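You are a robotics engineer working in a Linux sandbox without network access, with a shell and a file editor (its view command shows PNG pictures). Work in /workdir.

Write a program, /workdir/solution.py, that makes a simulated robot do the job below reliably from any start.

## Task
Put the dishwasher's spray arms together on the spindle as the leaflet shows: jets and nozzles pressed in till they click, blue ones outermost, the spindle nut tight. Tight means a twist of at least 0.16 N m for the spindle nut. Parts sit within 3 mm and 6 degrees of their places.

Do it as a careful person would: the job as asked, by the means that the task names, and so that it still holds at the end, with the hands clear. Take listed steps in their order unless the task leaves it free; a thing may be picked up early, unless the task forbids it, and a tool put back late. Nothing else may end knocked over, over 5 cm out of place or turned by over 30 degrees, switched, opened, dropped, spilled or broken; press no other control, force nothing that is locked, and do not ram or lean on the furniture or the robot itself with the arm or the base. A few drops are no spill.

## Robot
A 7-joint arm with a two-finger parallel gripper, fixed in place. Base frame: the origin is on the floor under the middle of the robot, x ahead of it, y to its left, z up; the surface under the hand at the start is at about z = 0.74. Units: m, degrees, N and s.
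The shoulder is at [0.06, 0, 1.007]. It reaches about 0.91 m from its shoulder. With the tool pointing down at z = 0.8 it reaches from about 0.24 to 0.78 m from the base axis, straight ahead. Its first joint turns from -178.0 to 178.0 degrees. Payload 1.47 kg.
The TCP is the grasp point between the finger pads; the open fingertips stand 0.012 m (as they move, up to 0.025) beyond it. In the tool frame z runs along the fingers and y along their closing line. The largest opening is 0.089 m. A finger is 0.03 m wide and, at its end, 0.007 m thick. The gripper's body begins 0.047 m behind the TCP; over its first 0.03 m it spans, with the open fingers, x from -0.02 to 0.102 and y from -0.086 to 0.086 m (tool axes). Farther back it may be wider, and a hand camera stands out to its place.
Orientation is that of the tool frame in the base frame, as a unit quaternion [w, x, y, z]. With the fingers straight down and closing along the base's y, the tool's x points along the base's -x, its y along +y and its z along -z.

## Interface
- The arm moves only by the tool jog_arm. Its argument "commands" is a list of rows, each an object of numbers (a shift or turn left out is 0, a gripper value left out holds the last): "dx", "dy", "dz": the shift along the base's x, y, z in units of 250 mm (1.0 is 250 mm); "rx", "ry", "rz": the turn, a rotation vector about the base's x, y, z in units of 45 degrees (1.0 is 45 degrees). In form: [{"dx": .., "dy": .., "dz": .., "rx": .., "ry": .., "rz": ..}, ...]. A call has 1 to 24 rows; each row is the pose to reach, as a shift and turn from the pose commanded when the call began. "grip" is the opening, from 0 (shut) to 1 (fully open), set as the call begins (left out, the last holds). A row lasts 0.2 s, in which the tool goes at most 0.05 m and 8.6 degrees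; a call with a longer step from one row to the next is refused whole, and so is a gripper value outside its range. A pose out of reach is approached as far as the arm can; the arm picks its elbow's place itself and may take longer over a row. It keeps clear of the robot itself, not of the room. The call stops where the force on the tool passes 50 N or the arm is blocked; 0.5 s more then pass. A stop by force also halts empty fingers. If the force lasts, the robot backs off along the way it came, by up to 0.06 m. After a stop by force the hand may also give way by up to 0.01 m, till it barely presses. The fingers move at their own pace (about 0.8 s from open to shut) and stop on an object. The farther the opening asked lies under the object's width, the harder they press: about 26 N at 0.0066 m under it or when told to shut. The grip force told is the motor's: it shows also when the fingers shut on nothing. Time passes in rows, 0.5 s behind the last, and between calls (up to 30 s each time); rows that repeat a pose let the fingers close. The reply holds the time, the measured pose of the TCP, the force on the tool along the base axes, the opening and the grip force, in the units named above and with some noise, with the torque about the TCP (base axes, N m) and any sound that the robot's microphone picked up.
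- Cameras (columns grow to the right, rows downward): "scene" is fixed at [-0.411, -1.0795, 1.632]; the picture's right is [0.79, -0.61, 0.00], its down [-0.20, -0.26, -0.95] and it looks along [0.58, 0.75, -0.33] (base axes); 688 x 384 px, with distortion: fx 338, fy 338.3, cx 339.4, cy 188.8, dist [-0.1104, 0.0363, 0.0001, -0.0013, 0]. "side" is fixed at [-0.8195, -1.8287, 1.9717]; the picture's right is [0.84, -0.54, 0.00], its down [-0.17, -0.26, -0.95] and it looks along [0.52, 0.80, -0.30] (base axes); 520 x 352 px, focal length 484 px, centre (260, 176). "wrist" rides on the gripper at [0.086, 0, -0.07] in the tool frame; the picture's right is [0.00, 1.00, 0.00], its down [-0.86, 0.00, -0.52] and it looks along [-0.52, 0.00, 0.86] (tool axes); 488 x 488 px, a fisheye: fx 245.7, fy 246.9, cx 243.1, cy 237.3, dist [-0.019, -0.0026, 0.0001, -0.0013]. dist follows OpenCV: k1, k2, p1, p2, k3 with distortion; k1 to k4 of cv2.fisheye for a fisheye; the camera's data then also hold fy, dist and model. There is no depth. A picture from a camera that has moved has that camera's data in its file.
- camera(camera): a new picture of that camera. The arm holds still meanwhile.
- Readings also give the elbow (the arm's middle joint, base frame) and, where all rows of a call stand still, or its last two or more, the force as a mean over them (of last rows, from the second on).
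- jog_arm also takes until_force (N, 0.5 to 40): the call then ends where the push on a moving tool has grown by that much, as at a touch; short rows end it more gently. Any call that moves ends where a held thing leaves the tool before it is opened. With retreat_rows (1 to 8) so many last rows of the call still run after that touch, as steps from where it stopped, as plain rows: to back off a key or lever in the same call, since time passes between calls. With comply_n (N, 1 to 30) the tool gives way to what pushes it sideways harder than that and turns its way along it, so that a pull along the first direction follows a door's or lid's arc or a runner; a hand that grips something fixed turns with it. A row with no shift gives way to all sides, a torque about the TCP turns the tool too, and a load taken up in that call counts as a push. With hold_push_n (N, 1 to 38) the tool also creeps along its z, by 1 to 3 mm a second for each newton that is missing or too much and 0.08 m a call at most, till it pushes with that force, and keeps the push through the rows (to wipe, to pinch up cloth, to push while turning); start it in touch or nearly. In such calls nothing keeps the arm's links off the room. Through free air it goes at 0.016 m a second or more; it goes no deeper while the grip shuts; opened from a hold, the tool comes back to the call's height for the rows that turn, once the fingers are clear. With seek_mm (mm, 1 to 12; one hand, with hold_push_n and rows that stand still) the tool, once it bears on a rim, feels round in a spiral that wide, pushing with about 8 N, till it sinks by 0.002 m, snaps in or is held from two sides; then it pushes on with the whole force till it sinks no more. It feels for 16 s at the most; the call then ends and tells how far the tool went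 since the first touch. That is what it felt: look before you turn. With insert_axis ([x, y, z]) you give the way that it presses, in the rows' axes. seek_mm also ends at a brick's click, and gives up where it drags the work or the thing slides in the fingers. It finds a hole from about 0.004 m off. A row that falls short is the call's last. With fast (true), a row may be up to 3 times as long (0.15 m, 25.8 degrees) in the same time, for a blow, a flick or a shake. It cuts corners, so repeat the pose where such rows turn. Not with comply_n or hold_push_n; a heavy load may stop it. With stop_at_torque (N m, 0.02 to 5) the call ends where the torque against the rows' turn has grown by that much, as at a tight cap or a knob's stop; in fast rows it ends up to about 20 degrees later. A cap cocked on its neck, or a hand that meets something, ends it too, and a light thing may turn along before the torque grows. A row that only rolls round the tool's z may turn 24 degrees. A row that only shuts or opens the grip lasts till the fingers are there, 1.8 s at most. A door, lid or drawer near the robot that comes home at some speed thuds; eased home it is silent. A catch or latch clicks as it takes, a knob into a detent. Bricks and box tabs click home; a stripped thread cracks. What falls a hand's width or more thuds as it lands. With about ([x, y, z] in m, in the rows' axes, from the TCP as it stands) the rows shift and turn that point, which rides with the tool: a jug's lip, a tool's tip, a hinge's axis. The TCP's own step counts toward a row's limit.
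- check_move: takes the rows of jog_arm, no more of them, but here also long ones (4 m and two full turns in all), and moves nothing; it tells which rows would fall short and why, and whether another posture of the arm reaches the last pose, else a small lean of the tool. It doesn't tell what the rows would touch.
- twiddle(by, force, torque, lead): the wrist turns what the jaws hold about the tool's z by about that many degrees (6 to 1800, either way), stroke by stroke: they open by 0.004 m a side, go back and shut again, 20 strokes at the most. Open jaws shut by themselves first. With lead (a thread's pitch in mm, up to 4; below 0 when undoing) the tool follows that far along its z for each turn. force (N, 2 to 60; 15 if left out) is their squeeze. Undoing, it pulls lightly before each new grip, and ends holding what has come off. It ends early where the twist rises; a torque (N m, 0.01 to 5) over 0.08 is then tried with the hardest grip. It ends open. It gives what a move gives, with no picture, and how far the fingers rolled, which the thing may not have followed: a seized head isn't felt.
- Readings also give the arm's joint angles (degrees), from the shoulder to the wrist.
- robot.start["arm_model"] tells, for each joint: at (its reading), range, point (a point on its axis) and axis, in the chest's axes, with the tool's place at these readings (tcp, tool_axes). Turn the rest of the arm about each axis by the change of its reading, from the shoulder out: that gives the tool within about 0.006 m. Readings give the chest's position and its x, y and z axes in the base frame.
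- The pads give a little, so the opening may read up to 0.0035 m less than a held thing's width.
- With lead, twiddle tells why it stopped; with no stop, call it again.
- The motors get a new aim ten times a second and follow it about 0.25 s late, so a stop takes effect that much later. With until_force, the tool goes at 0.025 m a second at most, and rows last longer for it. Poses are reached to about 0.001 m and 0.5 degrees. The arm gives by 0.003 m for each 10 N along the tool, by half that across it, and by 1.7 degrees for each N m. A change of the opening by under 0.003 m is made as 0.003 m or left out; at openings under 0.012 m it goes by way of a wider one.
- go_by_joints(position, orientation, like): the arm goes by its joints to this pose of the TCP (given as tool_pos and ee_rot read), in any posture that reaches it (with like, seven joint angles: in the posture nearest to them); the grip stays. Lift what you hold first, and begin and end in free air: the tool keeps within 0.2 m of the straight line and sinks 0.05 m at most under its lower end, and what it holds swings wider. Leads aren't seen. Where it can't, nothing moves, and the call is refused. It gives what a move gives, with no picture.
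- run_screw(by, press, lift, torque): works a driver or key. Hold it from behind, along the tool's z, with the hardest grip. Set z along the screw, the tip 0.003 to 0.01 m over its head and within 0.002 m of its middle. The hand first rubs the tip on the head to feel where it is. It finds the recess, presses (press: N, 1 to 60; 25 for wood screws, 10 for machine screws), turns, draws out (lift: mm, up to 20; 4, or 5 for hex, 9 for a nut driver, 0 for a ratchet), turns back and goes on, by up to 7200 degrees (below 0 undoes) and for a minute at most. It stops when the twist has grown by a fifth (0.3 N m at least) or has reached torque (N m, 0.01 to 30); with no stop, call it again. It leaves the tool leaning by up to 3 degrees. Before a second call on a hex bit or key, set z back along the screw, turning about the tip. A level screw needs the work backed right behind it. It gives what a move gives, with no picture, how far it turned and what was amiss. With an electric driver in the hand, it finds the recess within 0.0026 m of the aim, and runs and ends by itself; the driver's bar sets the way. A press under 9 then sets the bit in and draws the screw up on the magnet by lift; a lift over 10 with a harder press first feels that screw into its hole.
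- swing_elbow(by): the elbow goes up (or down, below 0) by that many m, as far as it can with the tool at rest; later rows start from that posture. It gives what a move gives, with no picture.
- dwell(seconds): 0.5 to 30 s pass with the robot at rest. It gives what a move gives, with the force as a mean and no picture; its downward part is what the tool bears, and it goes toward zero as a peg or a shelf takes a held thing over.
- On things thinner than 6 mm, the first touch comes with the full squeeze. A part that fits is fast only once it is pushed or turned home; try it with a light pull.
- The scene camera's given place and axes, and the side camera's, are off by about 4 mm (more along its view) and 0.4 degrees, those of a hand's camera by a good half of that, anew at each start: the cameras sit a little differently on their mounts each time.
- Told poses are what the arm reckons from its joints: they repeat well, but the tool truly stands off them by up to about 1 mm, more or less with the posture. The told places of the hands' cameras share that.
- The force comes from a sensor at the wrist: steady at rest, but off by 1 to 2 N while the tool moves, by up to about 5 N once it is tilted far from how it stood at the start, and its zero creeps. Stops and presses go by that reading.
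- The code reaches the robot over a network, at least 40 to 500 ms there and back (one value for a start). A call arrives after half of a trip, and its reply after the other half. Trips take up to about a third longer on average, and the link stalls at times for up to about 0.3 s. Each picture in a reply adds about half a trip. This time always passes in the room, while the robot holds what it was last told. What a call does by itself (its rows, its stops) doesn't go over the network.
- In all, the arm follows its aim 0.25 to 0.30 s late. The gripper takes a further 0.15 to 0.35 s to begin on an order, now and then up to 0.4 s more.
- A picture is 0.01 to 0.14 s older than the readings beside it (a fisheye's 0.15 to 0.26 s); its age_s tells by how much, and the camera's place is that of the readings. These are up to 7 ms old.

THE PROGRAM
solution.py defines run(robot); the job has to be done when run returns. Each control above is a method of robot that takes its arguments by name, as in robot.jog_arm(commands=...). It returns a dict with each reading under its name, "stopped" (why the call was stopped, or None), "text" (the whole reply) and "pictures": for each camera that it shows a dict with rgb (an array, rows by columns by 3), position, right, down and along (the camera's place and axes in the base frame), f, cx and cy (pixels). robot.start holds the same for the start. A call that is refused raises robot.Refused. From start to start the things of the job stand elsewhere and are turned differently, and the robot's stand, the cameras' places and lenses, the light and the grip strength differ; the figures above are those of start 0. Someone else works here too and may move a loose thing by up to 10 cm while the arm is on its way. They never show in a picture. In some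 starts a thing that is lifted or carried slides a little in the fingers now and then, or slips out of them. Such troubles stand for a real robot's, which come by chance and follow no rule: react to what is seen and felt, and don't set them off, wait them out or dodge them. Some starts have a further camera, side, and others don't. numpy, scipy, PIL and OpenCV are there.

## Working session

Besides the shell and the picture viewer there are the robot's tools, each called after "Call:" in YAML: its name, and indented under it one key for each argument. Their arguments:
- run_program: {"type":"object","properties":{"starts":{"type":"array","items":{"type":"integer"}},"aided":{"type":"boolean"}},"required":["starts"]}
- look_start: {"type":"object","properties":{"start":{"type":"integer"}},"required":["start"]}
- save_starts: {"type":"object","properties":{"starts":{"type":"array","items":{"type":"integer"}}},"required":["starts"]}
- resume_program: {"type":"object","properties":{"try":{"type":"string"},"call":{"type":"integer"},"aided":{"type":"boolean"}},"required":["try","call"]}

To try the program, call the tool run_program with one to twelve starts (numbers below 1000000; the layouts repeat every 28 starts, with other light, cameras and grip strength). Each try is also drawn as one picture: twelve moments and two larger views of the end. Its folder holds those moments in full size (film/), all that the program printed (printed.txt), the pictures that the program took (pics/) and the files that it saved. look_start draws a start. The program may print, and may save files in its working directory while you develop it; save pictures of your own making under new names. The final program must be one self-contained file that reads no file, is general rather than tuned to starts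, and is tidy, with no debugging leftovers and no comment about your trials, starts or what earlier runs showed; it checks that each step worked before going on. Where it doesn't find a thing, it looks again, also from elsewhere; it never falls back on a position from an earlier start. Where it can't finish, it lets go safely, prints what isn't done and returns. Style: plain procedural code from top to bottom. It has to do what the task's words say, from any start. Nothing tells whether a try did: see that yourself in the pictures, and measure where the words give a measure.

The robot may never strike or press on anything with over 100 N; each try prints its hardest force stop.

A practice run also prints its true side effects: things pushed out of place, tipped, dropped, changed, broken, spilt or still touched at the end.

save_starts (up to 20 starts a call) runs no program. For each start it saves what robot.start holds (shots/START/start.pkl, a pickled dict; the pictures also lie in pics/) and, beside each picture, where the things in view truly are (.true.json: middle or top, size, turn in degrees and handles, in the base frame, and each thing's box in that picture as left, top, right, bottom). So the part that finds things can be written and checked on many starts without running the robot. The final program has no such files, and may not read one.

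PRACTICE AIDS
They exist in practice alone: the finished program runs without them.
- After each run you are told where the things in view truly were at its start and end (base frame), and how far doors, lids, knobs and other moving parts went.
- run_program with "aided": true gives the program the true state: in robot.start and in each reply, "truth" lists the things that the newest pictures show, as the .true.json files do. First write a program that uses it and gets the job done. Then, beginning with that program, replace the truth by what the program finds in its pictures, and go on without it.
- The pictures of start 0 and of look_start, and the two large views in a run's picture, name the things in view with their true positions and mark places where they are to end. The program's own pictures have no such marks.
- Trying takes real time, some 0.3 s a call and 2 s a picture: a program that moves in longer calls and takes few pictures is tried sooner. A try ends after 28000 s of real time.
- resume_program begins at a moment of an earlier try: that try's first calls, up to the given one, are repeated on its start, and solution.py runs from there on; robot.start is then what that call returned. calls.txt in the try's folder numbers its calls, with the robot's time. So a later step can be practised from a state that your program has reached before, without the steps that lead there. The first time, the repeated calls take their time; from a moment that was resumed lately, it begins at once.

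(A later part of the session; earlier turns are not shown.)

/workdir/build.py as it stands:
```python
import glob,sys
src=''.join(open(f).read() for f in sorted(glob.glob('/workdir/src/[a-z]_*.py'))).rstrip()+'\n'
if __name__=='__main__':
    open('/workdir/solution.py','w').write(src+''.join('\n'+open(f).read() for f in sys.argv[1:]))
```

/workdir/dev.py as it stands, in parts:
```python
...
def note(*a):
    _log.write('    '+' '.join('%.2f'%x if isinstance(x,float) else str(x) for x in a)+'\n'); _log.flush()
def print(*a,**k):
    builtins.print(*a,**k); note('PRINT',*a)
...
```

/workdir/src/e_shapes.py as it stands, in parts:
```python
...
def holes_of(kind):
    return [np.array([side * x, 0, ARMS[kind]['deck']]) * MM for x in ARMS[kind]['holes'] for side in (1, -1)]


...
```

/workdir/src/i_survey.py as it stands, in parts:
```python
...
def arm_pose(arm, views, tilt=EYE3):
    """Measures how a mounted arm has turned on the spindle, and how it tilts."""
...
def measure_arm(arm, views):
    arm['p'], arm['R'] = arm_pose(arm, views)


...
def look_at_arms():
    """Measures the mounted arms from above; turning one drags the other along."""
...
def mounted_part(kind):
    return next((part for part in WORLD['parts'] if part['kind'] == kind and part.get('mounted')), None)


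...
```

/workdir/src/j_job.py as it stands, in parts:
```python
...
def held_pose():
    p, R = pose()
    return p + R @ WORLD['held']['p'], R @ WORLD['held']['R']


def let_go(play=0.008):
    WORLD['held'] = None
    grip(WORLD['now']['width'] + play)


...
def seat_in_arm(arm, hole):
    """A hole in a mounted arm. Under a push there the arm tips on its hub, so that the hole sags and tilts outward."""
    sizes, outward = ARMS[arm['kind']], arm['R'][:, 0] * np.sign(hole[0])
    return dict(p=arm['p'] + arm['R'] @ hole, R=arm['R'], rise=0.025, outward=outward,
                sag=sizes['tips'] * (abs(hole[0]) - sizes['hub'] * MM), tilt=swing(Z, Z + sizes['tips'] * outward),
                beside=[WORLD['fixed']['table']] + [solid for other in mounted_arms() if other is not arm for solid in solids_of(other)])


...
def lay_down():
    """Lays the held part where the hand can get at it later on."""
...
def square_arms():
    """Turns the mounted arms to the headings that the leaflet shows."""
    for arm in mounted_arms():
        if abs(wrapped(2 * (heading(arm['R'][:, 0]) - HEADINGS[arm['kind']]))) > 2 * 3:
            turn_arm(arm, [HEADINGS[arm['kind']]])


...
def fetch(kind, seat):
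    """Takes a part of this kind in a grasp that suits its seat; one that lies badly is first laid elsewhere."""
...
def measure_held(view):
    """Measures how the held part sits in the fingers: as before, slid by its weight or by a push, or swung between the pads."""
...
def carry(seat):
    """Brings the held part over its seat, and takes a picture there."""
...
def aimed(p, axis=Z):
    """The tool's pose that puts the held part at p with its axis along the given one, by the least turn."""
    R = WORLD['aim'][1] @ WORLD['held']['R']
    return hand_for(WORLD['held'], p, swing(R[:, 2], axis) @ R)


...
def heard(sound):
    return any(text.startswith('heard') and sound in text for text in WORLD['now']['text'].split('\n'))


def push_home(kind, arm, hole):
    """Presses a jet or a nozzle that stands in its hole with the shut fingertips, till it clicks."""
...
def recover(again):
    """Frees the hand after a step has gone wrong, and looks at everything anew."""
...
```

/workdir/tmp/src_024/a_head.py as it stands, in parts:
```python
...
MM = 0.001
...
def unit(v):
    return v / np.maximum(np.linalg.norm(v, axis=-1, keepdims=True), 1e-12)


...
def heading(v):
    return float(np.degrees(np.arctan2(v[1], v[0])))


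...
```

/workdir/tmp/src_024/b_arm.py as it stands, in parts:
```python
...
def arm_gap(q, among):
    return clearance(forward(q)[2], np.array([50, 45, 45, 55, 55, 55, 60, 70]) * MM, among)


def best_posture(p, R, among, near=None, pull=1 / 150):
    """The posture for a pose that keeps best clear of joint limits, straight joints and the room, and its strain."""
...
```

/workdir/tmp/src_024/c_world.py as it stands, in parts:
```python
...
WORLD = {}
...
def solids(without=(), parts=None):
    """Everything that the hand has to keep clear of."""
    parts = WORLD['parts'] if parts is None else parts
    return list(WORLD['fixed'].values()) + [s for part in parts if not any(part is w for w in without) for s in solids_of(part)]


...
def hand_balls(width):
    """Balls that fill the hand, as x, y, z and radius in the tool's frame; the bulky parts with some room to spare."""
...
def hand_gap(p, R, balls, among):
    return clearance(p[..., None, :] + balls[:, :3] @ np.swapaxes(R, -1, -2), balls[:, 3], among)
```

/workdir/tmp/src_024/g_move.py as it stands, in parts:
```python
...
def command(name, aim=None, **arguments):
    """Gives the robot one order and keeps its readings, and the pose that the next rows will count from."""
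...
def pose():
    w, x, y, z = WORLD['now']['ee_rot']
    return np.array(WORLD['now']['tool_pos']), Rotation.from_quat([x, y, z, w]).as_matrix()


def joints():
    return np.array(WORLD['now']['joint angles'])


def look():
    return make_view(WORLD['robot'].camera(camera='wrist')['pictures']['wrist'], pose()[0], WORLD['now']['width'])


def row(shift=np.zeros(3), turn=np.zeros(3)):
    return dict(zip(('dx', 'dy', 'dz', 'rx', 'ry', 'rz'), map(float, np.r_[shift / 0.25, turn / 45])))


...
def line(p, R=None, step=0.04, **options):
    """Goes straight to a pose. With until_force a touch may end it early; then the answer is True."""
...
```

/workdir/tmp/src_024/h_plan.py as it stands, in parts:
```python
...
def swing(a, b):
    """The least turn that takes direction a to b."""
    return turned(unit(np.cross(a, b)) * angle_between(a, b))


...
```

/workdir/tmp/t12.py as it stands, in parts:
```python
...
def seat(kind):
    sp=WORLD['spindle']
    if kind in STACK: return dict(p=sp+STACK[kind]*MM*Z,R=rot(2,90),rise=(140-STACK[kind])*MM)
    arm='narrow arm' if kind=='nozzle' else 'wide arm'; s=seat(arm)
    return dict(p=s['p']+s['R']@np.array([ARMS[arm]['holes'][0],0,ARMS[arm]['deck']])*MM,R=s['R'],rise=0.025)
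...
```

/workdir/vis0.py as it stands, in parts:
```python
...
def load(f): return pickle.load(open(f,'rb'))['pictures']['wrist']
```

View /workdir/tmp/a.png

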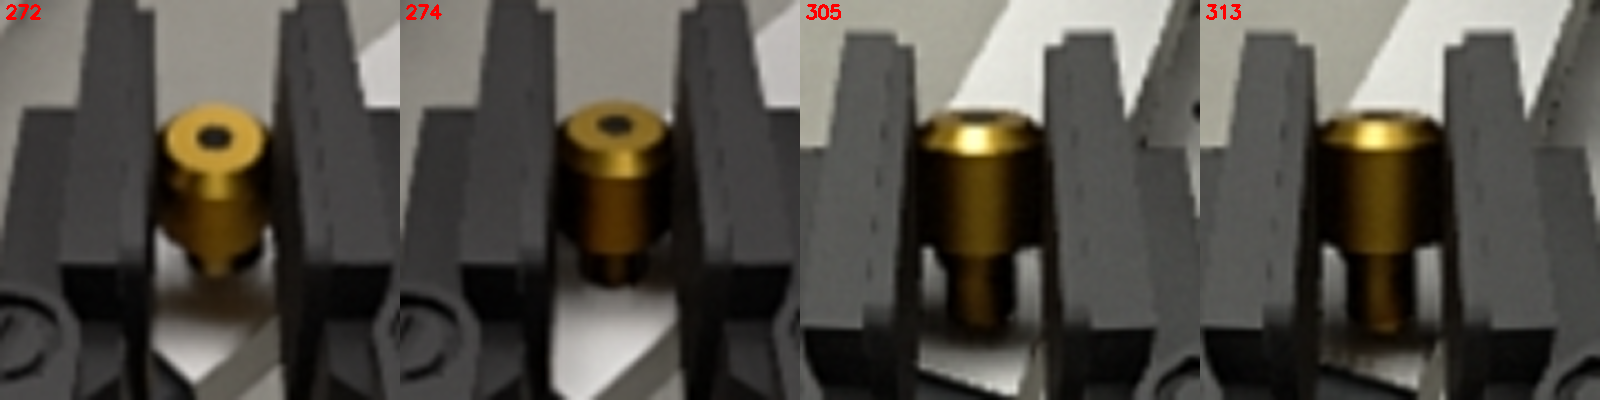

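```bash
cd /workdir && cat > exp.py <<'E'
def tip_at(arm,hole,share):
    view=look(); s=measure_held(view); seat=seat_in_arm(arm,hole); o=seat['outward']
    p,R=arm_pose(arm,[view],swing(Z,Z+(share*0.097+1e-5)*o)); at,turn=held_pose(); tip=at-0.010*turn[:,2]
    ray,miss=tip-view['eye'],tip-p-R@hole; sg=np.sign(hole[0])
    return dict(n=_n[0],s=s,tip=miss@R*[sg,sg,1]/MM,deck=(miss-ray*(miss@R[:,2])/(ray@R[:,2]))@R*[sg,sg,1]/MM,head=heading(R[:,0]),tilt=-R[2,0]*sg*57.3,F=WORLD['now']['wrist_force'],at=tip)
def trials(hole,count,rng,out):
    arm=mounted_part('narrow arm'); kind='nozzle'
    fetch(kind, seat_in_arm(arm, hole)); view=carry(seat_in_arm(arm, hole))
    for i in range(count):
        measure_arm(arm,[view]); seat=seat_in_arm(arm,hole); o=seat['outward']; t=np.cross(Z,o)
        depth=rng.choice([4,8]); way=rng.choice(['plain','wiggle']); share=0.5
        axis=unit(Z+share*0.097*o); spot=seat['p']-4*o*MM+0.010*axis
        rec=dict(hole=hole[0],depth=depth,way=way,head=heading(arm['R'][:,0]))
        p,R=aimed(spot-seat['sag']*Z-0.008*Z,axis); q=best_posture(p,R,solids(),joints(),1/10)[0]
        if q is None or hand_gap(p,R,hand_balls(0.015),[WORLD['fixed']['table']])<0.002 or arm_gap(q,solids())<0.01:
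            note('LOW'); line(pose()[0]+0.02*Z); lay_down(); return False
        line(*aimed(spot+0.005*Z,axis))
        line(WORLD['aim'][0]-(0.005+depth*MM)*Z,step=0.003,until_force=5)
        C=rec['C']=tip_at(arm,hole,depth/11)
        d=-C['deck'][0]+0.3
        xs=list(np.linspace(0,d,6)[1:])
        if way=='wiggle': xs+=[d+0.8,d+1.6,d+1.6,d+0.8,d,d-0.8,d-1.6,d-1.6,d-0.8,d]
        xs+=[d,d]; aim=WORLD['aim']
        command('jog_arm',(aim[0]+d*MM*o,aim[1]),commands=[row(x*MM*o) for x in xs])
        rec['D']=tip_at(arm,hole,depth/11*0.7)
        line(WORLD['aim'][0]-(0.022-depth*MM)*Z,step=0.002,until_force=6); snap=heard('snap')
        E=rec['E']=tip_at(arm,hole,1)
        note('TRIAL',hole[0],depth,way,*[f"{k} {rec[k]['tip']} t{rec[k]['tilt']:.1f} h{rec[k]['head']-rec['head']:.1f}" for k in 'CDE'],snap)
        out.append(rec); pickle.dump(out,open('trials.pkl','wb'))
        if snap: break
        if i>=count-4 and E['tip'][2]-C['tip'][2]<-3 and E['s']>0.5:
            line(WORLD['aim'][0] - 0.04 * Z, step=0.002, until_force=17); snap=heard('snap'); note('PUSH',snap,tip_at(arm,hole,1)); break
        line(pose()[0] + (seat['p'][2]+0.024-held_pose()[0][2]) * Z,step=0.006)
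        view=look(); measure_held(view)
    else:
        line(pose()[0]+0.02*Z); lay_down(); return True
    line(*aimed(seat['p']),step=0.005); let_go(); line(WORLD['aim'][0]+0.03*Z)
    if snap: arm['filled'].append(hole)
    else: push_home(kind,arm,hole)
    return True
def steps(): return [('ring',None,None),('wide arm',None,None),('spacer',None,None),('narrow arm',None,None)]
def clear_the_way(): pass
def standing_proud(*a): return 0
_run0=_run
def _run(robot):
    import os
    _run0(robot); rng=np.random.default_rng(int(os.getcwd().split('start')[1])); out=[]
    for hole in holes_of('narrow arm')[2:]:
        for count in (14,7):
            try:
                look_at_arms(); square_arms()
                if trials(hole,count,rng,out): break
            except Trouble as t:
                print(t); recover(0); break
E
python3 build.py dev.py exp.py
```

```text
(no output)
```

Call:
run_program:
  starts: [21,13,0,9]
  aided: true

```text
start 21: the program ran to its end; ended at 525 s after 347 calls; force stops 0; side effects: none; picture: runs/026_start21/film.png
truly, at the start (base frame, m): bearing ring middle [0.445, -0.389, 0.745], turned -172.0 degrees; wide wash arm middle [0.514, -0.191, 0.752], turned -91.0 degrees; spacer sleeve middle [0.627, -0.358, 0.752], turned 150.0 degrees; narrow rinse arm middle [0.74, -0.12, 0.749], turned -88.0 degrees; blue drive jet middle [0.511, 0.193, 0.749], turned -36.0 degrees; grey wash jet middle [0.59, -0.007, 0.749], turned -163.0 degrees; grey wash jet middle [0.465, 0.041, 0.749], turned 96.0 degrees; grey wash jet middle [0.796, 0.191, 0.749], turned 43.0 degrees; grey wash jet middle [0.507, 0.141, 0.749], turned 53.0 degrees; blue drive jet middle [0.644, 0.258, 0.749], turned 100.0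 degrees; brass rinse nozzle middle [0.419, -0.121, 0.747], turned 177.0 degrees; brass rinse nozzle middle [0.578, -0.108, 0.747], turned 93.0 degrees; brass rinse nozzle middle [0.66, -0.02, 0.747], turned -101.0 degrees; brass rinse nozzle middle [0.67, 0.051, 0.747], turned 67.0 degrees; spindle nut middle [0.589, -0.269, 0.749], turned -137.0 degrees
truly, at the end (base frame, m): bearing ring middle [0.651, -0.155, 0.78], turned -140.0 degrees; wide wash arm middle [0.65, -0.156, 0.797], turned -90.0 degrees; spacer sleeve middle [0.65, -0.155, 0.821], turned 166.0 degrees; narrow rinse arm middle [0.65, -0.155, 0.843], turned -104.0 degrees; blue drive jet middle [0.511, 0.193, 0.749], turned -36.0 degrees; grey wash jet middle [0.59, -0.007, 0.749], turned -163.0 degrees; grey wash jet middle [0.465, 0.041, 0.749], turned 96.0 degrees; grey wash jet middle [0.796, 0.191, 0.749], turned 43.0 degrees; grey wash jet middle [0.507, 0.141, 0.749], turned 53.0 degrees; blue drive jet middle [0.644, 0.258, 0.749], turned 100.0 degrees; brass rinse nozzle middle [0.682, -0.034, 0.84], turned 99.0 degrees; brass rinse nozzle middle [0.5, -0.315, 0.747], turned -30.0 degrees; brass rinse nozzle middle [0.66, -0.02, 0.747], turned -101.0 degrees; brass rinse nozzle middle [0.67, 0.051, 0.747], turned 67.0 degrees; spindle nut middle [0.589, -0.269, 0.749], turned -137.0 degrees; axle rod middle [0.503, -0.785, 0.757], turned -90.0 degrees
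the narrow arm is not to be seen on the spindle

start 13: the program ran to its end; ended at 657 s after 476 calls; force stops 0; side effects: none; picture: runs/026_start13/film.png
truly, at the start (base frame, m): bearing ring middle [0.495, -0.356, 0.745], turned 117.0 degrees; wide wash arm middle [0.557, -0.124, 0.752], turned -95.0 degrees; spacer sleeve middle [0.645, -0.217, 0.752], turned 161.0 degrees; narrow rinse arm middle [0.776, -0.099, 0.749], turned -87.0 degrees; blue drive jet middle [0.626, -0.055, 0.749], turned -12.0 degrees; grey wash jet middle [0.557, 0.104, 0.749], turned 148.0 degrees; grey wash jet middle [0.43, -0.122, 0.749], turned -88.0 degrees; grey wash jet middle [0.448, -0.002, 0.749], turned -86.0 degrees; grey wash jet middle [0.468, 0.147, 0.749], turned -38.0 degrees; blue drive jet middle [0.628, 0.235, 0.749], turned -92.0 degrees; brass rinse nozzle middle [0.471, 0.258, 0.747], turned -149.0 degrees; brass rinse nozzle middle [0.694, 0.012, 0.747], turned -108.0 degrees; spindle nut middle [0.688, -0.312, 0.749], turned 69.0 degrees; red knob middle [0.55, 0.385, 0.754], turned -90.0 degrees
truly, at the end (base frame, m): bearing ring middle [0.65, -0.106, 0.78], turned 151.0 degrees; wide wash arm middle [0.65, -0.105, 0.797], turned -90.0 degrees; spacer sleeve middle [0.65, -0.105, 0.821], turned -177.0 degrees; narrow rinse arm middle [0.65, -0.106, 0.842], turned -122.0 degrees; blue drive jet middle [0.626, -0.055, 0.749], turned -12.0 degrees; grey wash jet middle [0.557, 0.104, 0.749], turned 148.0 degrees; grey wash jet middle [0.43, -0.122, 0.749], turned -88.0 degrees; grey wash jet middle [0.448, -0.002, 0.749], turned -86.0 degrees; grey wash jet middle [0.468, 0.147, 0.749], turned -38.0 degrees; blue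 drive jet middle [0.628, 0.235, 0.749], turned -92.0 degrees; brass rinse nozzle middle [0.584, -0.212, 0.848], turned -118.0 degrees; spindle nut middle [0.688, -0.312, 0.749], turned 69.0 degrees; spray arm leaflet middle [0.91, -0.075, 0.873], turned -90.0 degrees

start 0: the program ran to its end; ended at 664 s after 422 calls; force stops 0; side effects: none; picture: runs/026_start0/film.png
truly, at the start (base frame, m): bearing ring middle [0.459, -0.454, 0.745], turned 16.0 degrees; wide wash arm middle [0.519, -0.226, 0.752], turned -89.0 degrees; spacer sleeve middle [0.407, -0.228, 0.752], turned 156.0 degrees; narrow rinse arm middle [0.717, -0.284, 0.749], turned -93.0 degrees; blue drive jet middle [0.664, -0.11, 0.749], turned -27.0 degrees; grey wash jet middle [0.583, -0.058, 0.749], turned -177.0 degrees; grey wash jet middle [0.664, 0.171, 0.749], turned 47.0 degrees; grey wash jet middle [0.445, 0.002, 0.749], turned 37.0 degrees; grey wash jet middle [0.819, 0.11, 0.749], turned 9.0 degrees; brass rinse nozzle middle [0.623, -0.298, 0.747], turned -172.0 degrees; brass rinse nozzle middle [0.591, 0.185, 0.747], turned -63.0 degrees; brass rinse nozzle middle [0.578, -0.003, 0.747], turned 42.0 degrees; spindle nut middle [0.631, -0.366, 0.749], turned 73.0 degrees
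truly, at the end (base frame, m): bearing ring middle [0.651, -0.205, 0.78], turned 43.0 degrees; wide wash arm middle [0.65, -0.205, 0.797], turned -92.0 degrees; spacer sleeve middle [0.65, -0.205, 0.821], turned 169.0 degrees; narrow rinse arm middle [0.65, -0.205, 0.843], turned -129.0 degrees; grey wash jet middle [0.583, -0.058, 0.749], turned -177.0 degrees; grey wash jet middle [0.664, 0.171, 0.749], turned 47.0 degrees; grey wash jet middle [0.445, 0.002, 0.749], turned 37.0 degrees; grey wash jet middle [0.819, 0.11, 0.749], turned 9.0 degrees; blue drive jet middle [0.775, -0.266, 0.749], turned -157.0 degrees; brass rinse nozzle middle [0.853, -0.033, 0.747], turned -65.0 degrees; brass rinse nozzle middle [0.571, -0.303, 0.842], turned -128.0 degrees; spindle nut middle [0.631, -0.366, 0.749], turned 73.0 degrees; spray arm leaflet middle [0.907, -0.316, 0.873], turned -91.0 degrees
wide arm: the held thing left the tool; the commanded pose is now the measured one

start 9: the program ran to its end; ended at 801 s after 509 calls; force stops 0; side effects: none; picture: runs/026_start9/film.png
truly, at the start (base frame, m): bearing ring middle [0.615, -0.245, 0.745], turned -171.0 degrees; wide wash arm middle [0.52, -0.249, 0.752], turned -94.0 degrees; spacer sleeve middle [0.577, -0.482, 0.752], turned 136.0 degrees; narrow rinse arm middle [0.728, -0.167, 0.749], turned -111.0 degrees; blue drive jet middle [0.769, 0.059, 0.749], turned 64.0 degrees; grey wash jet middle [0.414, 0.109, 0.749], turned 29.0 degrees; grey wash jet middle [0.81, 0.136, 0.749], turned -40.0 degrees; grey wash jet middle [0.409, 0.038, 0.749], turned 51.0 degrees; grey wash jet middle [0.594, -0.016, 0.749], turned -99.0 degrees; blue drive jet middle [0.662, 0.317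, 0.749], turned -141.0 degrees; brass rinse nozzle middle [0.692, 0.257, 0.747], turned 175.0 degrees; brass rinse nozzle middle [0.576, 0.058, 0.747], turned 16.0 degrees; spindle nut middle [0.66, -0.405, 0.749], turned 13.0 degrees; red knob middle [0.55, 0.385, 0.754], turned -90.0 degrees; lock collar middle [0.55, 0.465, 0.749], turned -90.0 degrees; portion ring middle [0.64, 0.385, 0.746], turned -90.0 degrees
truly, at the end (base frame, m): bearing ring middle [0.65, -0.105, 0.78], turned -119.0 degrees; wide wash arm middle [0.651, -0.105, 0.797], turned -90.0 degrees; spacer sleeve middle [0.65, -0.105, 0.821], turned 173.0 degrees; narrow rinse arm middle [0.65, -0.105, 0.842], turned -123.0 degrees; brass rinse nozzle middle [0.501, -0.286, 0.747], turned 0.0 degrees; spindle nut middle [0.66, -0.405, 0.749], turned 13.0 degrees; spray arm leaflet middle [0.914, -0.105, 0.873], turned -90.0 degrees
```

```bash
cd /workdir; grep -h "TRIAL\|PUSH\|LOW\|PRINT\|cwd" runs/026*/log.txt | cut -c1-190 | sed 's/TRIAL//; s/  */ /g'
```

```text
 cwd /workdir/runs/026_start0
 PRINT wide arm: the held thing left the tool; the commanded pose is now the measured one
 0.12 8 wiggle C [-4.38 0.02 0.73] t4.4 h-0.2 D [1.57 5.92 0.73] t4.3 h-3.1 E [1.18 5.82 0.56] t5.5 h-3.2 False
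 0.12 8 plain C [-4.45 0.81 0.51] t5.2 h-0.2 D [ 0.73 0.27 -0.12] t4.8 h0.2 E [ 0.1 -0.18 -4.5 ] t5.6 h-0.3 False
 0.12 4 plain C [-5.21 -0.82 0.43] t2.1 h-0.0 D [ 0.89 -12.9 0.39] t1.8 h5.5 E [ 0.6 -13.23 0.41] t5.3 h5.4 False
 0.12 4 plain C [-4.75 0.22 0.42] t2.3 h-0.0 D [0.58 3.12 0.13] t1.8 h-2.0 E [0.44 3.12 0.12] t5.4 h-2.2 False
 0.12 4 wiggle C [-4.56 1.3 0.23] t2.9 h-0.0 D [ 0.73 -4.02 0.4 ] t2.7 h2.5 E [ 0.65 -4. 0.38] t5.4 h2.0 False
 0.12 8 wiggle C [-4.47 0.29 -0.02] t4.6 h-0.3 D [ 0.41 -0.1 0.02] t4.4 h0.1 E [-0.38 -0.39 -4.68] t5.2 h-0.4 False
 0.12 8 wiggle C [-2.53 0.82 0.04] t4.9 h-0.1 D [-0.25 0.11 -0.83] t4.7 h0.6 E [-0.6 -0.32 -5.04] t5.5 h0.1 False
 0.12 8 wiggle C [-4.49 1.09 -0.21] t3.3 h-0.1 D [ 0.13 -7.24 0. ] t3.0 h4.0 E [ 0.2 -7.37 0. ] t5.3 h3.2 False
 0.12 8 wiggle C [-4.29 1.47 0.23] t4.8 h-0.1 D [0.55 6.18 0.3 ] t4.7 h-2.5 E [ 0.28 5.97 -0.23] t5.4 h-2.7 False
 0.12 8 wiggle C [-4.42 -0.38 -0.27] t3.9 h-0.0 D [0.04 5.61 0.22] t4.1 h-2.7 E [-0.19 5.26 -0.26] t5.3 h-3.1 False
 0.12 4 wiggle C [-4.84 0.92 0.08] t2.5 h-0.1 D [ 0.36 12.72 0.02] t2.3 h-5.9 E [ 0.26 12.8 0.18] t5.6 h-6.1 False
 0.12 8 plain C [-3.33 -0.24 0.05] t4.1 h-0.0 D [0.34 3.98 0.18] t3.8 h-2.2 E [ 0.17 4.04 -0.22] t5.6 h-2.5 False
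 0.12 4 wiggle C [-4.81 0.75 -0.35] t2.4 h0.0 D [-0.39 -1.87 0.02] t2.4 h1.4 E [ 0.12 -1.86 0.11] t5.6 h0.8 False
 0.12 8 plain C [-4.23 1.01 -0.02] t4.7 h-0.2 D [-0.77 -3.01 -1.45] t3.6 h1.7 E [ 0.16 -2.28 0.06] t5.5 h1.0 False
 -0.12 8 wiggle C [-4.49 -0.52 0.66] t4.9 h-0.1 D [ 0.35 0.05 -0.24] t4.7 h-0.2 E [ 0.11 0.16 -4.27] t5.7 h0.2 False
 -0.12 8 plain C [-5.57 -0.57 0.37] t3.0 h-0.0 D [ 0.26 -0.06 0.29] t2.5 h-0.2 E [ 0.7 0.13 -4.03] t6.1 h-0.0 False
 -0.12 4 wiggle C [-5.34 0. 0.81] t1.4 h0.1 D [0.94 5.09 0.19] t1.0 h-2.1 E [1.01 5.02 0.76] t5.9 h-1.8 False
 -0.12 4 wiggle C [-3.99 -0.8 0.61] t3.2 h0.1 D [-0.07 7.06 0.53] t2.9 h-4.0 E [-0.14 7.08 0.31] t5.7 h-3.1 False
 -0.12 4 plain C [-5.04 -0.08 0.26] t2.3 h0.0 D [ 0.48 -16.26 -3.29] t0.3 h7.5 E [ 0.93 -16.36 -9.1 ] t5.3 h7.5 False
 -0.12 4 plain C [-4.86 -0.27 0.2 ] t2.2 h0.0 D [0.98 5.09 0.45] t2.0 h-2.7 E [0.98 5.57 0.01] t5.7 h-2.5 False
 -0.12 4 plain C [-4.68 0.28 -0.13] t2.3 h-0.1 D [0.11 0.37 0.5 ] t2.5 h0.1 E [-0.18 0.26 -4.79] t5.7 h0.4 False
 -0.12 4 plain C [-4.24 -0.19 0.34] t2.8 h-0.0 D [ 0.3 0.46 -0.34] t1.9 h-0.3 E [-0.25 0.35 -4.67] t5.6 h0.2 False
 -0.12 4 wiggle C [-3.28 -1.55 0.3 ] t4.8 h-0.1 D [ 0.23 4.73 -1.56] t3.6 h-3.0 E [ 0.46 5.55 -0.01] t5.8 h-2.9 False
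 -0.12 8 wiggle C [-4.19 -0.6 0.59] t4.4 h-0.0 D [0.36 3.59 0.11] t4.0 h-2.2 E [ 0.38 3.26 -0.37] t5.6 h-1.2 False
 -0.12 4 wiggle C [-4.21 -1.52 0.21] t3.0 h0.1 D [0.47 6.3 0.77] t3.2 h-3.9 E [0.23 6.18 0.27] t5.7 h-3.5 False
 -0.12 8 plain C [-4.69 -0.21 0.13] t5.0 h0.2 D [0.33 0.25 0.14] t4.6 h0.0 E [-0.4 0.27 -4.54] t5.6 h0.0 False
 PUSH True {'n': 417, 's': 0.6072757687188882, 'tip': array([ 0.18, 0.44, -9.65]), 'deck': array([ 7.76, 1.92, -0. ]), 'head': 52.22553431513152, 'tilt': np.float64(6.895582741461839),
 cwd /workdir/runs/026_start13
 0.12 8 wiggle C [-4.14 0.12 -0.47] t3.8 h-0.1 D [-0.06 -2.92 -0.56] t3.9 h1.2 E [-0.23 -2.92 -0.66] t5.6 h0.6 False
 0.12 8 wiggle C [-5.13 1.4 -0.56] t4.3 h-0.1 D [ 0.03 -4.3 -0.4 ] t4.3 h2.6 E [ 0.19 -4.6 -0.55] t5.5 h1.9 False
 0.12 4 wiggle C [-3.94 1.1 -0.36] t2.7 h-0.0 D [ -1.57 -12.69 -0.13] t2.6 h6.5 E [ -1.62 -12.89 -0.44] t5.4 h6.0 False
 0.12 8 plain C [-4.67 0.07 -0.45] t4.6 h-0.0 D [-0.01 -3.1 -0.03] t4.6 h1.6 E [-0.39 -3.11 -0.54] t5.4 h1.0 False
 0.12 4 plain C [-4.06 0.95 -0.36] t2.6 h0.0 D [-0.05 10.74 0.06] t2.6 h-4.7 E [-0.17 10.21 -0.2 ] t5.4 h-4.7 False
 0.12 8 wiggle C [-4.18 0.09 -0.05] t4.7 h0.0 D [-0.14 -1.06 -0.16] t4.7 h0.7 E [-0.91 -1.17 -5.13] t5.5 h0.1 False
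 0.12 8 wiggle C [-4.48 0.1 -0.33] t4.9 h-0.1 D [-0.07 -0.49 -0.03] t4.9 h0.2 E [-1. -0.72 -5.45] t5.3 h-0.1 False
 0.12 8 plain C [-3.47 -0.09 -0.32] t5.1 h-0.2 D [-0.93 -0.48 -1.52] t5.1 h0.2 E [-0.37 -0.6 -5.49] t5.8 h-0.3 False
 0.12 8 wiggle C [-4.16 -3.1 -0.76] t4.9 h0.9 D [-0.22 -3.8 -2.37] t3.9 h1.4 E [-0.08 -3.16 -0.44] t5.7 h0.4 False
 0.12 4 wiggle C [-4.4 -0.16 -0.37] t1.8 h-0.0 D [-0.14 9.54 -0.77] t1.5 h-4.7 E [-0.23 9.41 -0.56] t5.5 h-5.0 False
 0.12 8 plain C [-4.49 1.51 -0.38] t4.6 h-0.0 D [-0.12 -5.12 -0.41] t4.4 h3.1 E [-0.28 -5.18 -0.69] t5.5 h2.4 False
 0.12 4 wiggle C [-4.88 1.61 -0.44] t2.9 h-0.0 D [-0.92 -4.08 -2.08] t1.5 h2.5 E [ 0.02 -3.81 -0.61] t5.4 h1.4 False
 0.12 8 plain C [-4.49 0.57 -0.49] t3.8 h-0.1 D [-1.09 -7.14 -0.6 ] t3.7 h3.4 E [-0.24 -7.3 -0.68] t5.4 h2.7 False
 0.12 8 plain C [-3.89 -0.55 -0.59] t3.8 h-0.1 D [-0.74 -5.2 -0.55] t3.6 h1.7 E [-0.65 -5.42 -0.67] t5.5 h1.4 False
 -0.12 4 wiggle C [-4.28 -0.02 1.07] t2.8 h-0.0 D [0.16 0.11 0.41] t2.3 h-0.3 E [-0.5 -0.19 -4.8 ] t5.4 h-0.0 False
 -0.12 8 plain C [-4.47 -0.48 0.55] t4.4 h0.1 D [ 0.72 -0.1 -0.51] t3.7 h-0.0 E [ 0.16 0.02 -4.64] t5.6 h0.2 False
 -0.12 8 wiggle C [-3.77 -0.27 0.15] t5.4 h0.1 D [-0.25 0.15 -1.34] t5.4 h-0.4 E [-0.23 -0.21 -4.61] t5.8 h0.4 False
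 -0.12 8 plain C [-1.79 -9.72 0.53] t3.8 h5.2 D [ 0.39 -10.28 0.44] t3.6 h5.3 E [ 0.33 -10.06 0.34] t5.4 h5.3 False
 -0.12 8 wiggle C [-4.26 -0.35 -0.06] t3.7 h0.1 D [-0.16 5.16 0.09] t3.8 h-2.5 E [-0.23 5.39 0.05] t5.4 h-1.8 False
 -0.12 8 plain C [-4.35 -1.95 0.2 ] t4.8 h0.2 D [ 0.77 -1.32 -0.73] t4.1 h0.1 E [-0.16 -0.07 -5.56] t5.4 h-0.3 False
 -0.12 4 plain C [-4.56 -0.49 -0.29] t2.1 h0.0 D [-0.08 0.14 -0.69] t1.7 h-0.3 E [-0.39 0.22 -5.22] t5.4 h0.3 False
 -0.12 4 wiggle C [-5.34 0.17 0.03] t1.2 h0.1 D [-0.58 0.1 -0.67] t0.8 h0.1 E [-1.13 0.1 -5.36] t5.6 h0.0 False
 -0.12 4 wiggle C [-4.6 -0.25 -0.49] t2.6 h-0.1 D [ 1.27 0.09 -0.93] t2.3 h-0.2 E [ 1.07 -0.03 -1.2 ] t5.6 h0.0 False
 -0.12 4 wiggle C [-4.08 -0.6 -0.89] t2.2 h-0.0 D [-0.59 -4.8 -0.79] t2.1 h2.3 E [-0.48 -4.74 -0.43] t5.5 h2.5 False
 -0.12 4 wiggle C [-3.97 -0.83 -1.32] t1.9 h0.0 D [-0.32 4.67 -0.78] t2.1 h-2.7 E [-0.35 4.67 -0.98] t5.5 h-2.2 False
 -0.12 4 wiggle C [-4.23 -1.34 -1.2 ] t2.1 h-0.0 D [-0.44 9.18 -0.95] t1.9 h-4.9 E [-0.38 8.91 -1.29] t5.7 h-3.8 False
 -0.12 8 plain C [-4.34 -1.3 -1. ] t4.3 h0.2 D [-0.17 -9.1 -0.85] t4.0 h4.2 E [-0.19 -9.22 -1.12] t5.5 h4.2 False
 -0.12 8 wiggle C [-4.77 -0.47 -1.03] t4.0 h0.2 D [-0.93 -0.06 -1.8 ] t3.6 h-0.1 E [-1.25 0.01 -5.9 ] t5.6 h-0.1 False
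 PUSH True {'n': 471, 's': 0.8404047915810033, 'tip': array([ -1.19, -0.08, -11.05]), 'deck': array([ 4.28, 0.77, -0. ]), 'head': 59.18580394283952, 'tilt': np.float64(6.46553183817020
 cwd /workdir/runs/026_start21
 0.12 4 wiggle C [-4.7 0.77 0.38] t2.3 h-0.2 D [ 0.3 16.9 -4.2] t-0.0 h-7.9 E [ 0.27 16.54 -10.01] t5.0 h-7.7 False
 0.12 4 wiggle C [-4.51 0.57 0.49] t2.1 h-0.1 D [0.2 1.81 0.35] t2.1 h-0.8 E [0.09 1.92 0.27] t5.3 h-1.6 False
 0.12 4 wiggle C [-4.13 -0.38 0.13] t2.2 h0.0 D [-0.49 -3.82 0.24] t1.9 h1.7 E [-0.16 -4.02 0.12] t5.4 h1.3 False
 0.12 4 plain C [-4.21 1.03 0.4 ] t2.9 h0.0 D [ 0.7 -5.37 0.53] t2.9 h3.0 E [ 0.4 -5.6 0.15] t5.5 h2.4 False
 0.12 4 wiggle C [-3.69 -0.41 -0.17] t1.7 h0.0 D [ -4.68 -31.94 -4.26] t-0.0 h14.4 E [ -3.81 -32.07 -12.19] t4.7 h14.9 False
 0.12 8 wiggle C [-4.01 -0.55 0.61] t4.2 h0.1 D [0.54 2.52 0.88] t4.3 h-1.3 E [0.25 2.47 0.47] t5.3 h-1.7 False
 0.12 4 plain C [-3.93 0.96 0.9 ] t2.9 h-0.1 D [0.62 0.16 0.67] t2.7 h0.1 E [-0.04 0.21 -4.11] t5.2 h0.0 False
 0.12 8 plain C [-1.46 -0.12 -0.55] t4.3 h-0.2 D [-0.76 -0.04 0.2 ] t4.6 h0.1 E [-0.54 -0. -4.59] t5.4 h-0.3 False
 0.12 8 wiggle C [-3.05 0.92 0.37] t5.3 h-0.2 D [-0.38 0.25 -1.1 ] t5.0 h0.2 E [-0.44 0.2 -4.95] t5.4 h-0.2 False
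 0.12 8 wiggle C [-2.82 -2.72 0.2 ] t4.7 h0.8 D [ 1.01 -2.26 0.64] t4.6 h0.9 E [ 0.65 -2.31 -0.26] t5.2 h0.5 False
 0.12 8 plain C [-4.7 0.39 0.53] t4.7 h-0.0 D [ 0.21 -0.08 -0.43] t4.3 h-0.1 E [-0.01 0.28 -4.47] t5.3 h-0.7 False
 PUSH True {'n': 244, 's': 0.6414139061643366, 'tip': array([ -0.06, -0.22, -10.23]), 'deck': array([ 6.7 , 4.39, -0. ]), 'head': 68.96392973695616, 'tilt': np.float64(6.12100106922752
 -0.12 8 wiggle C [-3.29 -0.26 -0.28] t3.5 h-0.1 D [-0.61 -6.26 0.19] t3.6 h2.8 E [-0.33 -6.28 0.26] t5.1 h3.1 False
 -0.12 8 wiggle C [-6. -0.31 -0.11] t4.2 h-0.1 D [-0.42 -0.67 -0.77] t3.5 h-0.1 E [ 0.57 -0.81 -3.29] t5.7 h0.3 False
 PRINT the narrow arm is not to be seen on the spindle
 cwd /workdir/runs/026_start9
 0.12 4 wiggle C [-4.29 -0.81 -0.78] t1.9 h-0.1 D [ 0.35 -4.88 -0.47] t1.8 h2.2 E [ 0.34 -5.21 -0.63] t5.6 h1.3 False
 0.12 8 plain C [-5.24 1.2 -0.44] t4.9 h-0.1 D [ 1.04 -3.59 -0.41] t4.7 h2.0 E [ 1.22 -3.6 -0.27] t5.7 h1.6 False
 0.12 4 wiggle C [-4.46 0.92 -0.74] t2.7 h-0.0 D [-0.44 -4.71 -0.48] t2.7 h2.9 E [-0.57 -4.89 -0.71] t5.5 h2.3 False
 0.12 8 wiggle C [-4.06 0.69 -0.53] t4.4 h-0.0 D [-0.52 -6.78 -0.14] t4.4 h3.4 E [-0.75 -6.91 -0.53] t5.5 h2.9 False
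 0.12 8 wiggle C [-3.95 0.45 -0.56] t4.8 h0.0 D [-0.02 -2.8 -0.27] t4.7 h1.8 E [-0.25 -2.94 -0.68] t5.5 h1.3 False
 0.12 8 wiggle C [-4.55 -0.22 -0.64] t4.0 h-0.1 D [-0.1 3.88 -0.61] t3.8 h-2.1 E [-0.29 3.66 -1.07] t5.5 h-2.4 False
 0.12 8 wiggle C [-4.17 1.26 -0.86] t4.6 h0.1 D [-0.89 2.47 -0.54] t4.4 h-0.8 E [-0.79 2.37 -0.71] t5.5 h-1.0 False
 0.12 8 wiggle C [-4.49 0.75 -0.58] t4.7 h0.0 D [-0.53 -4.99 -0.62] t4.5 h2.8 E [ 0.23 -5.18 -0.83] t5.5 h2.4 False
 0.12 4 plain C [-4.68 1.05 -0.62] t2.5 h-0.1 D [ -0.55 -11.8 -0.5 ] t2.4 h6.1 E [ -0.4 -11.96 -0.51] t5.8 h5.7 False
 0.12 8 plain C [-4.63 0.73 -0.61] t4.9 h-0.1 D [-0.36 -3.79 -0.74] t4.4 h2.0 E [-0.21 -3.73 -0.74] t5.7 h1.4 False
 LOW
 0.12 8 plain C [-4.94 0.27 0.44] t4.6 h-0.4 D [1.05 4.78 0.74] t4.5 h-2.5 E [0.71 4.8 0.63] t5.8 h-2.9 False
 0.12 8 plain C [-4.83 1.13 0.73] t5.1 h-0.0 D [0.44 0.52 0.45] t4.9 h0.5 E [-0.04 0.32 -3.98] t5.5 h-0.1 False
 0.12 4 wiggle C [-5.04 0.1 0.64] t2.4 h-0.0 D [1. 6.47 0.37] t2.3 h-2.9 E [0.91 6.7 0.84] t5.8 h-3.4 False
 0.12 4 wiggle C [-4.89 -0.67 0.59] t2.6 h-0.0 D [0.4 5.33 0.21] t2.4 h-2.8 E [0.21 5.57 0.54] t5.6 h-3.4 False
 0.12 4 wiggle C [-4.29 1.54 0.39] t2.8 h-0.0 D [ 0.25 -4.58 1.14] t3.2 h3.0 E [ 1.42 -5.07 0.46] t5.7 h2.8 False
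 0.12 8 plain C [-5.52 0.75 0.39] t5.0 h-0.1 D [ 0.86 -2.14 0.19] t4.7 h1.4 E [ 0.72 -2.12 0.27] t5.9 h0.8 False
 0.12 8 wiggle C [-4.35 -0.49 0.21] t4.2 h-0.1 D [ 0.62 -6.83 0.23] t3.8 h3.1 E [ 0.55 -6.98 0.38] t5.7 h2.4 False
 -0.12 8 plain C [-3.83 0.03 0.68] t4.6 h0.0 D [1.04 2.85 0.98] t4.3 h-1.2 E [0.77 2.78 0.61] t5.6 h-1.2 False
 -0.12 8 wiggle C [-5.39 -0.1 0.35] t4.8 h0.0 D [0.41 0.38 0.17] t4.6 h-0.4 E [ 0.04 0.59 -4.37] t5.6 h-0.1 False
 -0.12 8 plain C [-2.93 -0.94 0.25] t5.0 h-0.1 D [0.66 3.18 1.06] t5.1 h-1.7 E [0.25 2.86 0.39] t5.8 h-1.4 False
 -0.12 4 wiggle C [-4.05 -0.66 -0.14] t2.6 h-0.1 D [-0.25 -9.22 0.67] t3.0 h4.6 E [-0.33 -9.18 0.54] t5.6 h4.3 False
 -0.12 8 wiggle C [-4.54 -0.64 0.48] t5.0 h0.1 D [0.18 0.51 0.36] t4.9 h-0.7 E [-0.68 0.33 -4.56] t5.0 h-0.3 False
 -0.12 4 wiggle C [-2.95 -0.55 0.24] t3.0 h-0.2 D [ 0.48 2.72 -0.06] t2.8 h-1.8 E [ 0.56 2.73 -0.02] t5.7 h-1.4 False
 -0.12 4 wiggle C [-3.86 -0.91 -0.31] t2.5 h0.0 D [ 0.05 4.27 -0.1 ] t2.7 h-2.2 E [ 0.2 4.07 -0.1 ] t5.9 h-1.8 False
 -0.12 8 wiggle C [-5.15 -0.96 0.14] t4.8 h-0.0 D [0.49 3.09 0.24] t4.5 h-1.7 E [ 0.02 2.85 -0.37] t5.8 h-1.3 False
 LOW
 -0.12 8 wiggle C [-4.7 -0.16 0.19] t4.3 h0.0 D [ 1.04 -4.57 0.56] t3.8 h2.3 E [ 0.8 -4.81 0.05] t5.6 h2.6 False
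 -0.12 4 wiggle C [-4.48 -1.01 -0.01] t2.6 h0.1 D [-0. 6.47 0.32] t2.6 h-3.6 E [-0.29 6.2 -0.19] t5.5 h-3.0 False
 -0.12 8 plain C [-4.78 -1.07 0.11] t4.8 h0.1 D [ 0.39 2.5 -0.13] t4.3 h-1.7 E [ 0.25 2.31 -0.39] t5.5 h-0.8 False
 -0.12 8 plain C [-4.42 -0.19 -0.16] t4.1 h0.0 D [0.09 4.45 0.01] t3.9 h-2.0 E [ 0.13 4.12 -0.55] t5.5 h-1.5 False
 -0.12 8 wiggle C [-4.86 -1.17 0.04] t4.7 h0.1 D [0.74 3.96 0.14] t4.4 h-2.2 E [ 0.66 3.65 -0.38] t5.6 h-1.7 False
 -0.12 8 plain C [-4.08 -0.95 -0.11] t4.8 h0.1 D [-0.21 -6.45 0.03] t4.5 h2.7 E [-0.32 -6.31 -0.23] t5.6 h2.8 False
 -0.12 4 wiggle C [-4.46 -0.19 -0.42] t2.4 h0.0 D [-0.26 -3.38 -0.63] t2.2 h1.5 E [-0.06 -3.12 -0.3 ] t5.7 h1.5 False
```

```bash
cd /workdir && for s in 0 2 4 5 7 9 10 11; do echo == $s; awk '/STEP \(.nozzle.*-0.12/{f=1} f&&/arm narrow/{print; n++} n>=2{exit}' runs/023_start$s/log.txt; done; echo; for s in 0 2 4 5 7 9; do awk '/STEP \(.blue jet.*-0.15/{f=1} f&&/arm wide/{print; n++} n>=1{exit}' runs/023_start$s/log.txt; done; grep "arm narrow" runs/026_start21/log.txt | tail -22; python3 - <<'E'
import pickle,glob,re
for run in ('026_start21','023_start0','023_start2'):
    L=[]
    for f in sorted(glob.glob(f'/workdir/runs/{run}/p*.pkl'),key=lambda f:int(re.findall(r'p(\d+).pkl',f)[0]))[-28:]:
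        d=pickle.load(open(f,'rb'))
        L+=[(f.split('/p')[-1][:-4],t['tilt'],t['foot_top_z']) for t in d['truth'] if 'narrow' in t['name']]
    print(run,L)
E
```

```text
== 0
    arm narrow arm 0.70 [-1.96 -0.59 -0.26] 60.13 [-0.76 -0.13]
    arm narrow arm 0.77 [ 0.01 -0.04  0.06] 59.74 [0.17 0.05]
== 2
    arm narrow arm 0.73 [-1.36  0.18 -0.06] 60.68 [-1.73 -0.25]
    arm narrow arm 0.85 [ 0.23  0.41 -0.25] 61.76 [-0.06  0.43]
== 4
    arm narrow arm 0.68 [ 0.24 -0.32  0.03] 59.68 [-0.59 -0.03]
    arm narrow arm 0.83 [ 0.1   0.75 -0.66] 58.58 [-0.24  0.29]
== 5
    arm narrow arm 0.76 [-0.32  0.79  0.26] 59.94 [-1.   -0.08]
    arm narrow arm 0.85 [0.49 0.25 0.31] 61.08 [0.   0.18]
== 7
    arm narrow arm 0.78 [0.19 0.44 0.23] 59.61 [-0.43  0.  ]
    arm narrow arm 0.69 [-0.66 -0.82 -0.28] 61.25 [-1.56 -0.12]
== 9
    arm narrow arm 0.72 [-0.09  0.49  0.21] 60.16 [-0.2   0.01]
    arm narrow arm 0.75 [-0.21  0.29  0.03] 60.43 [-0.33 -0.08]
== 10
    arm narrow arm 0.61 [-0.66  0.78  0.18] 58.40 [-0.26 -0.04]
    arm narrow arm 0.53 [-0.35 -0.29 -0.14] 54.93 [-1.27 -0.08]
== 11
    arm narrow arm 0.62 [-1.34 -0.71 -0.21] 59.88 [-1.45  0.02]
    arm narrow arm 0.73 [0.38 0.6  0.35] 60.49 [-0.06  0.11]

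    arm wide arm 0.63 [-1.77  0.22  0.43] 89.90 [ 0.48 -0.14]
    arm wide arm 0.70 [-0.68 -0.34  0.27] 89.98 [-0.06  0.04]
    arm wide arm 0.60 [-0.48  0.41  0.31] 89.99 [ 0.17 -0.  ]
    arm wide arm 0.69 [-1.06  0.14  0.5 ] 90.08 [ 0.39 -0.07]
    arm wide arm 0.62 [-0.06  0.1   0.32] 91.25 [-0.02 -0.  ]
    arm wide arm 0.65 [-0.68 -0.37 -0.01] 90.07 [ 0.13 -0.01]
    arm narrow arm 0.86 [-1.   -0.75  1.33] 68.96 [-6.12 -0.94]
    arm narrow arm 0.64 [-0.81 -0.78  0.32] 70.33 [-3.54 -0.09]
    arm narrow arm 0.68 [-1.48  0.64  0.43] 59.73 [-3.89 -0.1 ]
    arm narrow arm 0.47 [-2.71 -0.34 -0.43] 59.90 [-0.49 -0.26]
    arm narrow arm 0.47 [-2.71 -0.34 -0.43] 59.90 [-0.49 -0.26]
    arm narrow arm 0.56 [-1.32  0.62  0.68] 59.79 [ 3.52 -0.66]
    arm narrow arm 0.51 [-1.66  0.68  0.56] 62.67 [ 3.63 -1.13]
    arm narrow arm 0.51 [-1.66  0.68  0.56] 62.67 [ 3.63 -1.13]
    arm narrow arm 0.54 [-1.52  0.95  1.16] 63.02 [ 5.14 -1.44]
    arm narrow arm 0.54 [-1.52  0.95  1.16] 63.02 [ 5.14 -1.44]
    arm narrow arm 0.65 [-0.94  1.8   0.35] 62.63 [ 0.48 -0.27]
    arm narrow arm 0.58 [-1.27  0.51  0.75] 62.56 [ 4.23 -1.38]
    arm narrow arm 0.57 [-1.51  0.48  0.52] 62.53 [ 3.53 -0.57]
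    arm narrow arm 0.59 [-0.92  1.26  1.33] 62.89 [ 5.74 -0.76]
    arm narrow arm 0.44 [-1.52  0.05 -0.28] 62.95 [-1.76 -0.25]
    arm narrow arm 0.44 [-1.52  0.05 -0.28] 62.95 [-1.76 -0.25]
    arm narrow arm 0.36 [0.39 0.1  0.87] 67.88 [ 2.79 -0.1 ]
    arm narrow arm 0.40 [-1.14 -0.92  0.21] 79.64 [ 3.33 -2.68]
    arm narrow arm 0.38 [-0.06 -0.52  0.34] 68.28 [ 2.27 -0.33]
    arm narrow arm 0.38 [-0.06 -0.52  0.34] 68.28 [ 2.27 -0.33]
    arm narrow arm 0.21 [-0.5   0.4   0.09] 67.24 [-1.25 -0.04]
    arm narrow arm 0.71 [-0.51  0.57  1.1 ] 75.54 [-3.79  0.01]
026_start21 [('244', 6, [0.818, 0.869]), ('252', 4, [0.822, 0.863]), ('265', 4, [0.822, 0.863]), ('269', 4, [0.822, 0.863]), ('272', 4, [0.822, 0.863]), ('277', 4, [0.822, 0.863]), ('284', 4, [0.822, 0.863]), ('287', 4, [0.822, 0.863]), ('294', 4, [0.822, 0.863]), ('297', 4, [0.823, 0.863]), ('299', 4, [0.823, 0.862]), ('301', 5, [0.819, 0.866]), ('303', 0, [0.833, 0.851]), ('307', 5, [0.822, 0.864]), ('309', 4, [0.823, 0.862]), ('311', 5, [0.82, 0.866]), ('313', 4, [0.823, 0.863]), ('316', 3, [0.826, 0.859]), ('318', 4, [0.822, 0.863]), ('324', 4, [0.822, 0.863]), ('331', 4, [0.822, 0.863]), ('333', 4, [0.822, 0.863]), ('335', 4, [0.822, 0.863]), ('337', 4, [0.822, 0.863]), ('339', 4, [0.822, 0.863]), ('341', 4, [0.822, 0.863]), ('343', 4, [0.822, 0.863]), ('345', 4, [0.822, 0.863])]
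023_start0 [('580', 0, [0.833, 0.851]), ('585', 0, [0.833, 0.851]), ('590', 0, [0.833, 0.851]), ('597', 0, [0.833, 0.851]), ('599', 0, [0.833, 0.851]), ('601', 0, [0.833, 0.851]), ('603', 0, [0.833, 0.851]), ('605', 0, [0.833, 0.851]), ('607', 0, [0.833, 0.851]), ('609', 0, [0.833, 0.851]), ('611', 0, [0.833, 0.851]), ('614', 0, [0.833, 0.851]), ('617', 0, [0.833, 0.851]), ('622', 0, [0.833, 0.851]), ('636', 0, [0.832, 0.852]), ('639', 0, [0.832, 0.852]), ('647', 0, [0.832, 0.852]), ('653', 0, [0.832, 0.852]), ('656', 0, [0.832, 0.852]), ('663', 0, [0.832, 0.852]), ('675', 0, [0.833, 0.851]), ('678', 0, [0.833, 0.851]), ('681', 0, [0.833, 0.851]), ('687', 0, [0.833, 0.851]), ('691', 0, [0.833, 0.851]), ('693', 0, [0.833, 0.851]), ('695', 0, [0.833, 0.851]), ('699', 0, [0.833, 0.851])]
023_start2 [('496', 0, [0.833, 0.851]), ('502', 0, [0.833, 0.851]), ('514', 3, [0.826, 0.859]), ('517', 3, [0.826, 0.859]), ('523', 2, [0.828, 0.857]), ('536', 0, [0.833, 0.851]), ('543', 0, [0.833, 0.851]), ('545', 0, [0.833, 0.851]), ('547', 0, [0.833, 0.851]), ('549', 0, [0.833, 0.851]), ('551', 0, [0.833, 0.851]), ('553', 0, [0.833, 0.851]), ('555', 0, [0.833, 0.851]), ('557', 0, [0.833, 0.851]), ('560', 0, [0.833, 0.851]), ('563', 0, [0.833, 0.851]), ('569', 0, [0.833, 0.851]), ('581', 0, [0.833, 0.851]), ('584', 0, [0.833, 0.851]), ('587', 0, [0.833, 0.851]), ('593', 0, [0.833, 0.851]), ('600', 0, [0.833, 0.851]), ('603', 0, [0.833, 0.851]), ('609', 0, [0.833, 0.851]), ('613', 0, [0.833, 0.851]), ('615', 0, [0.833, 0.851]), ('617', 0, [0.833, 0.851]), ('621', 0, [0.833, 0.851])]
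```

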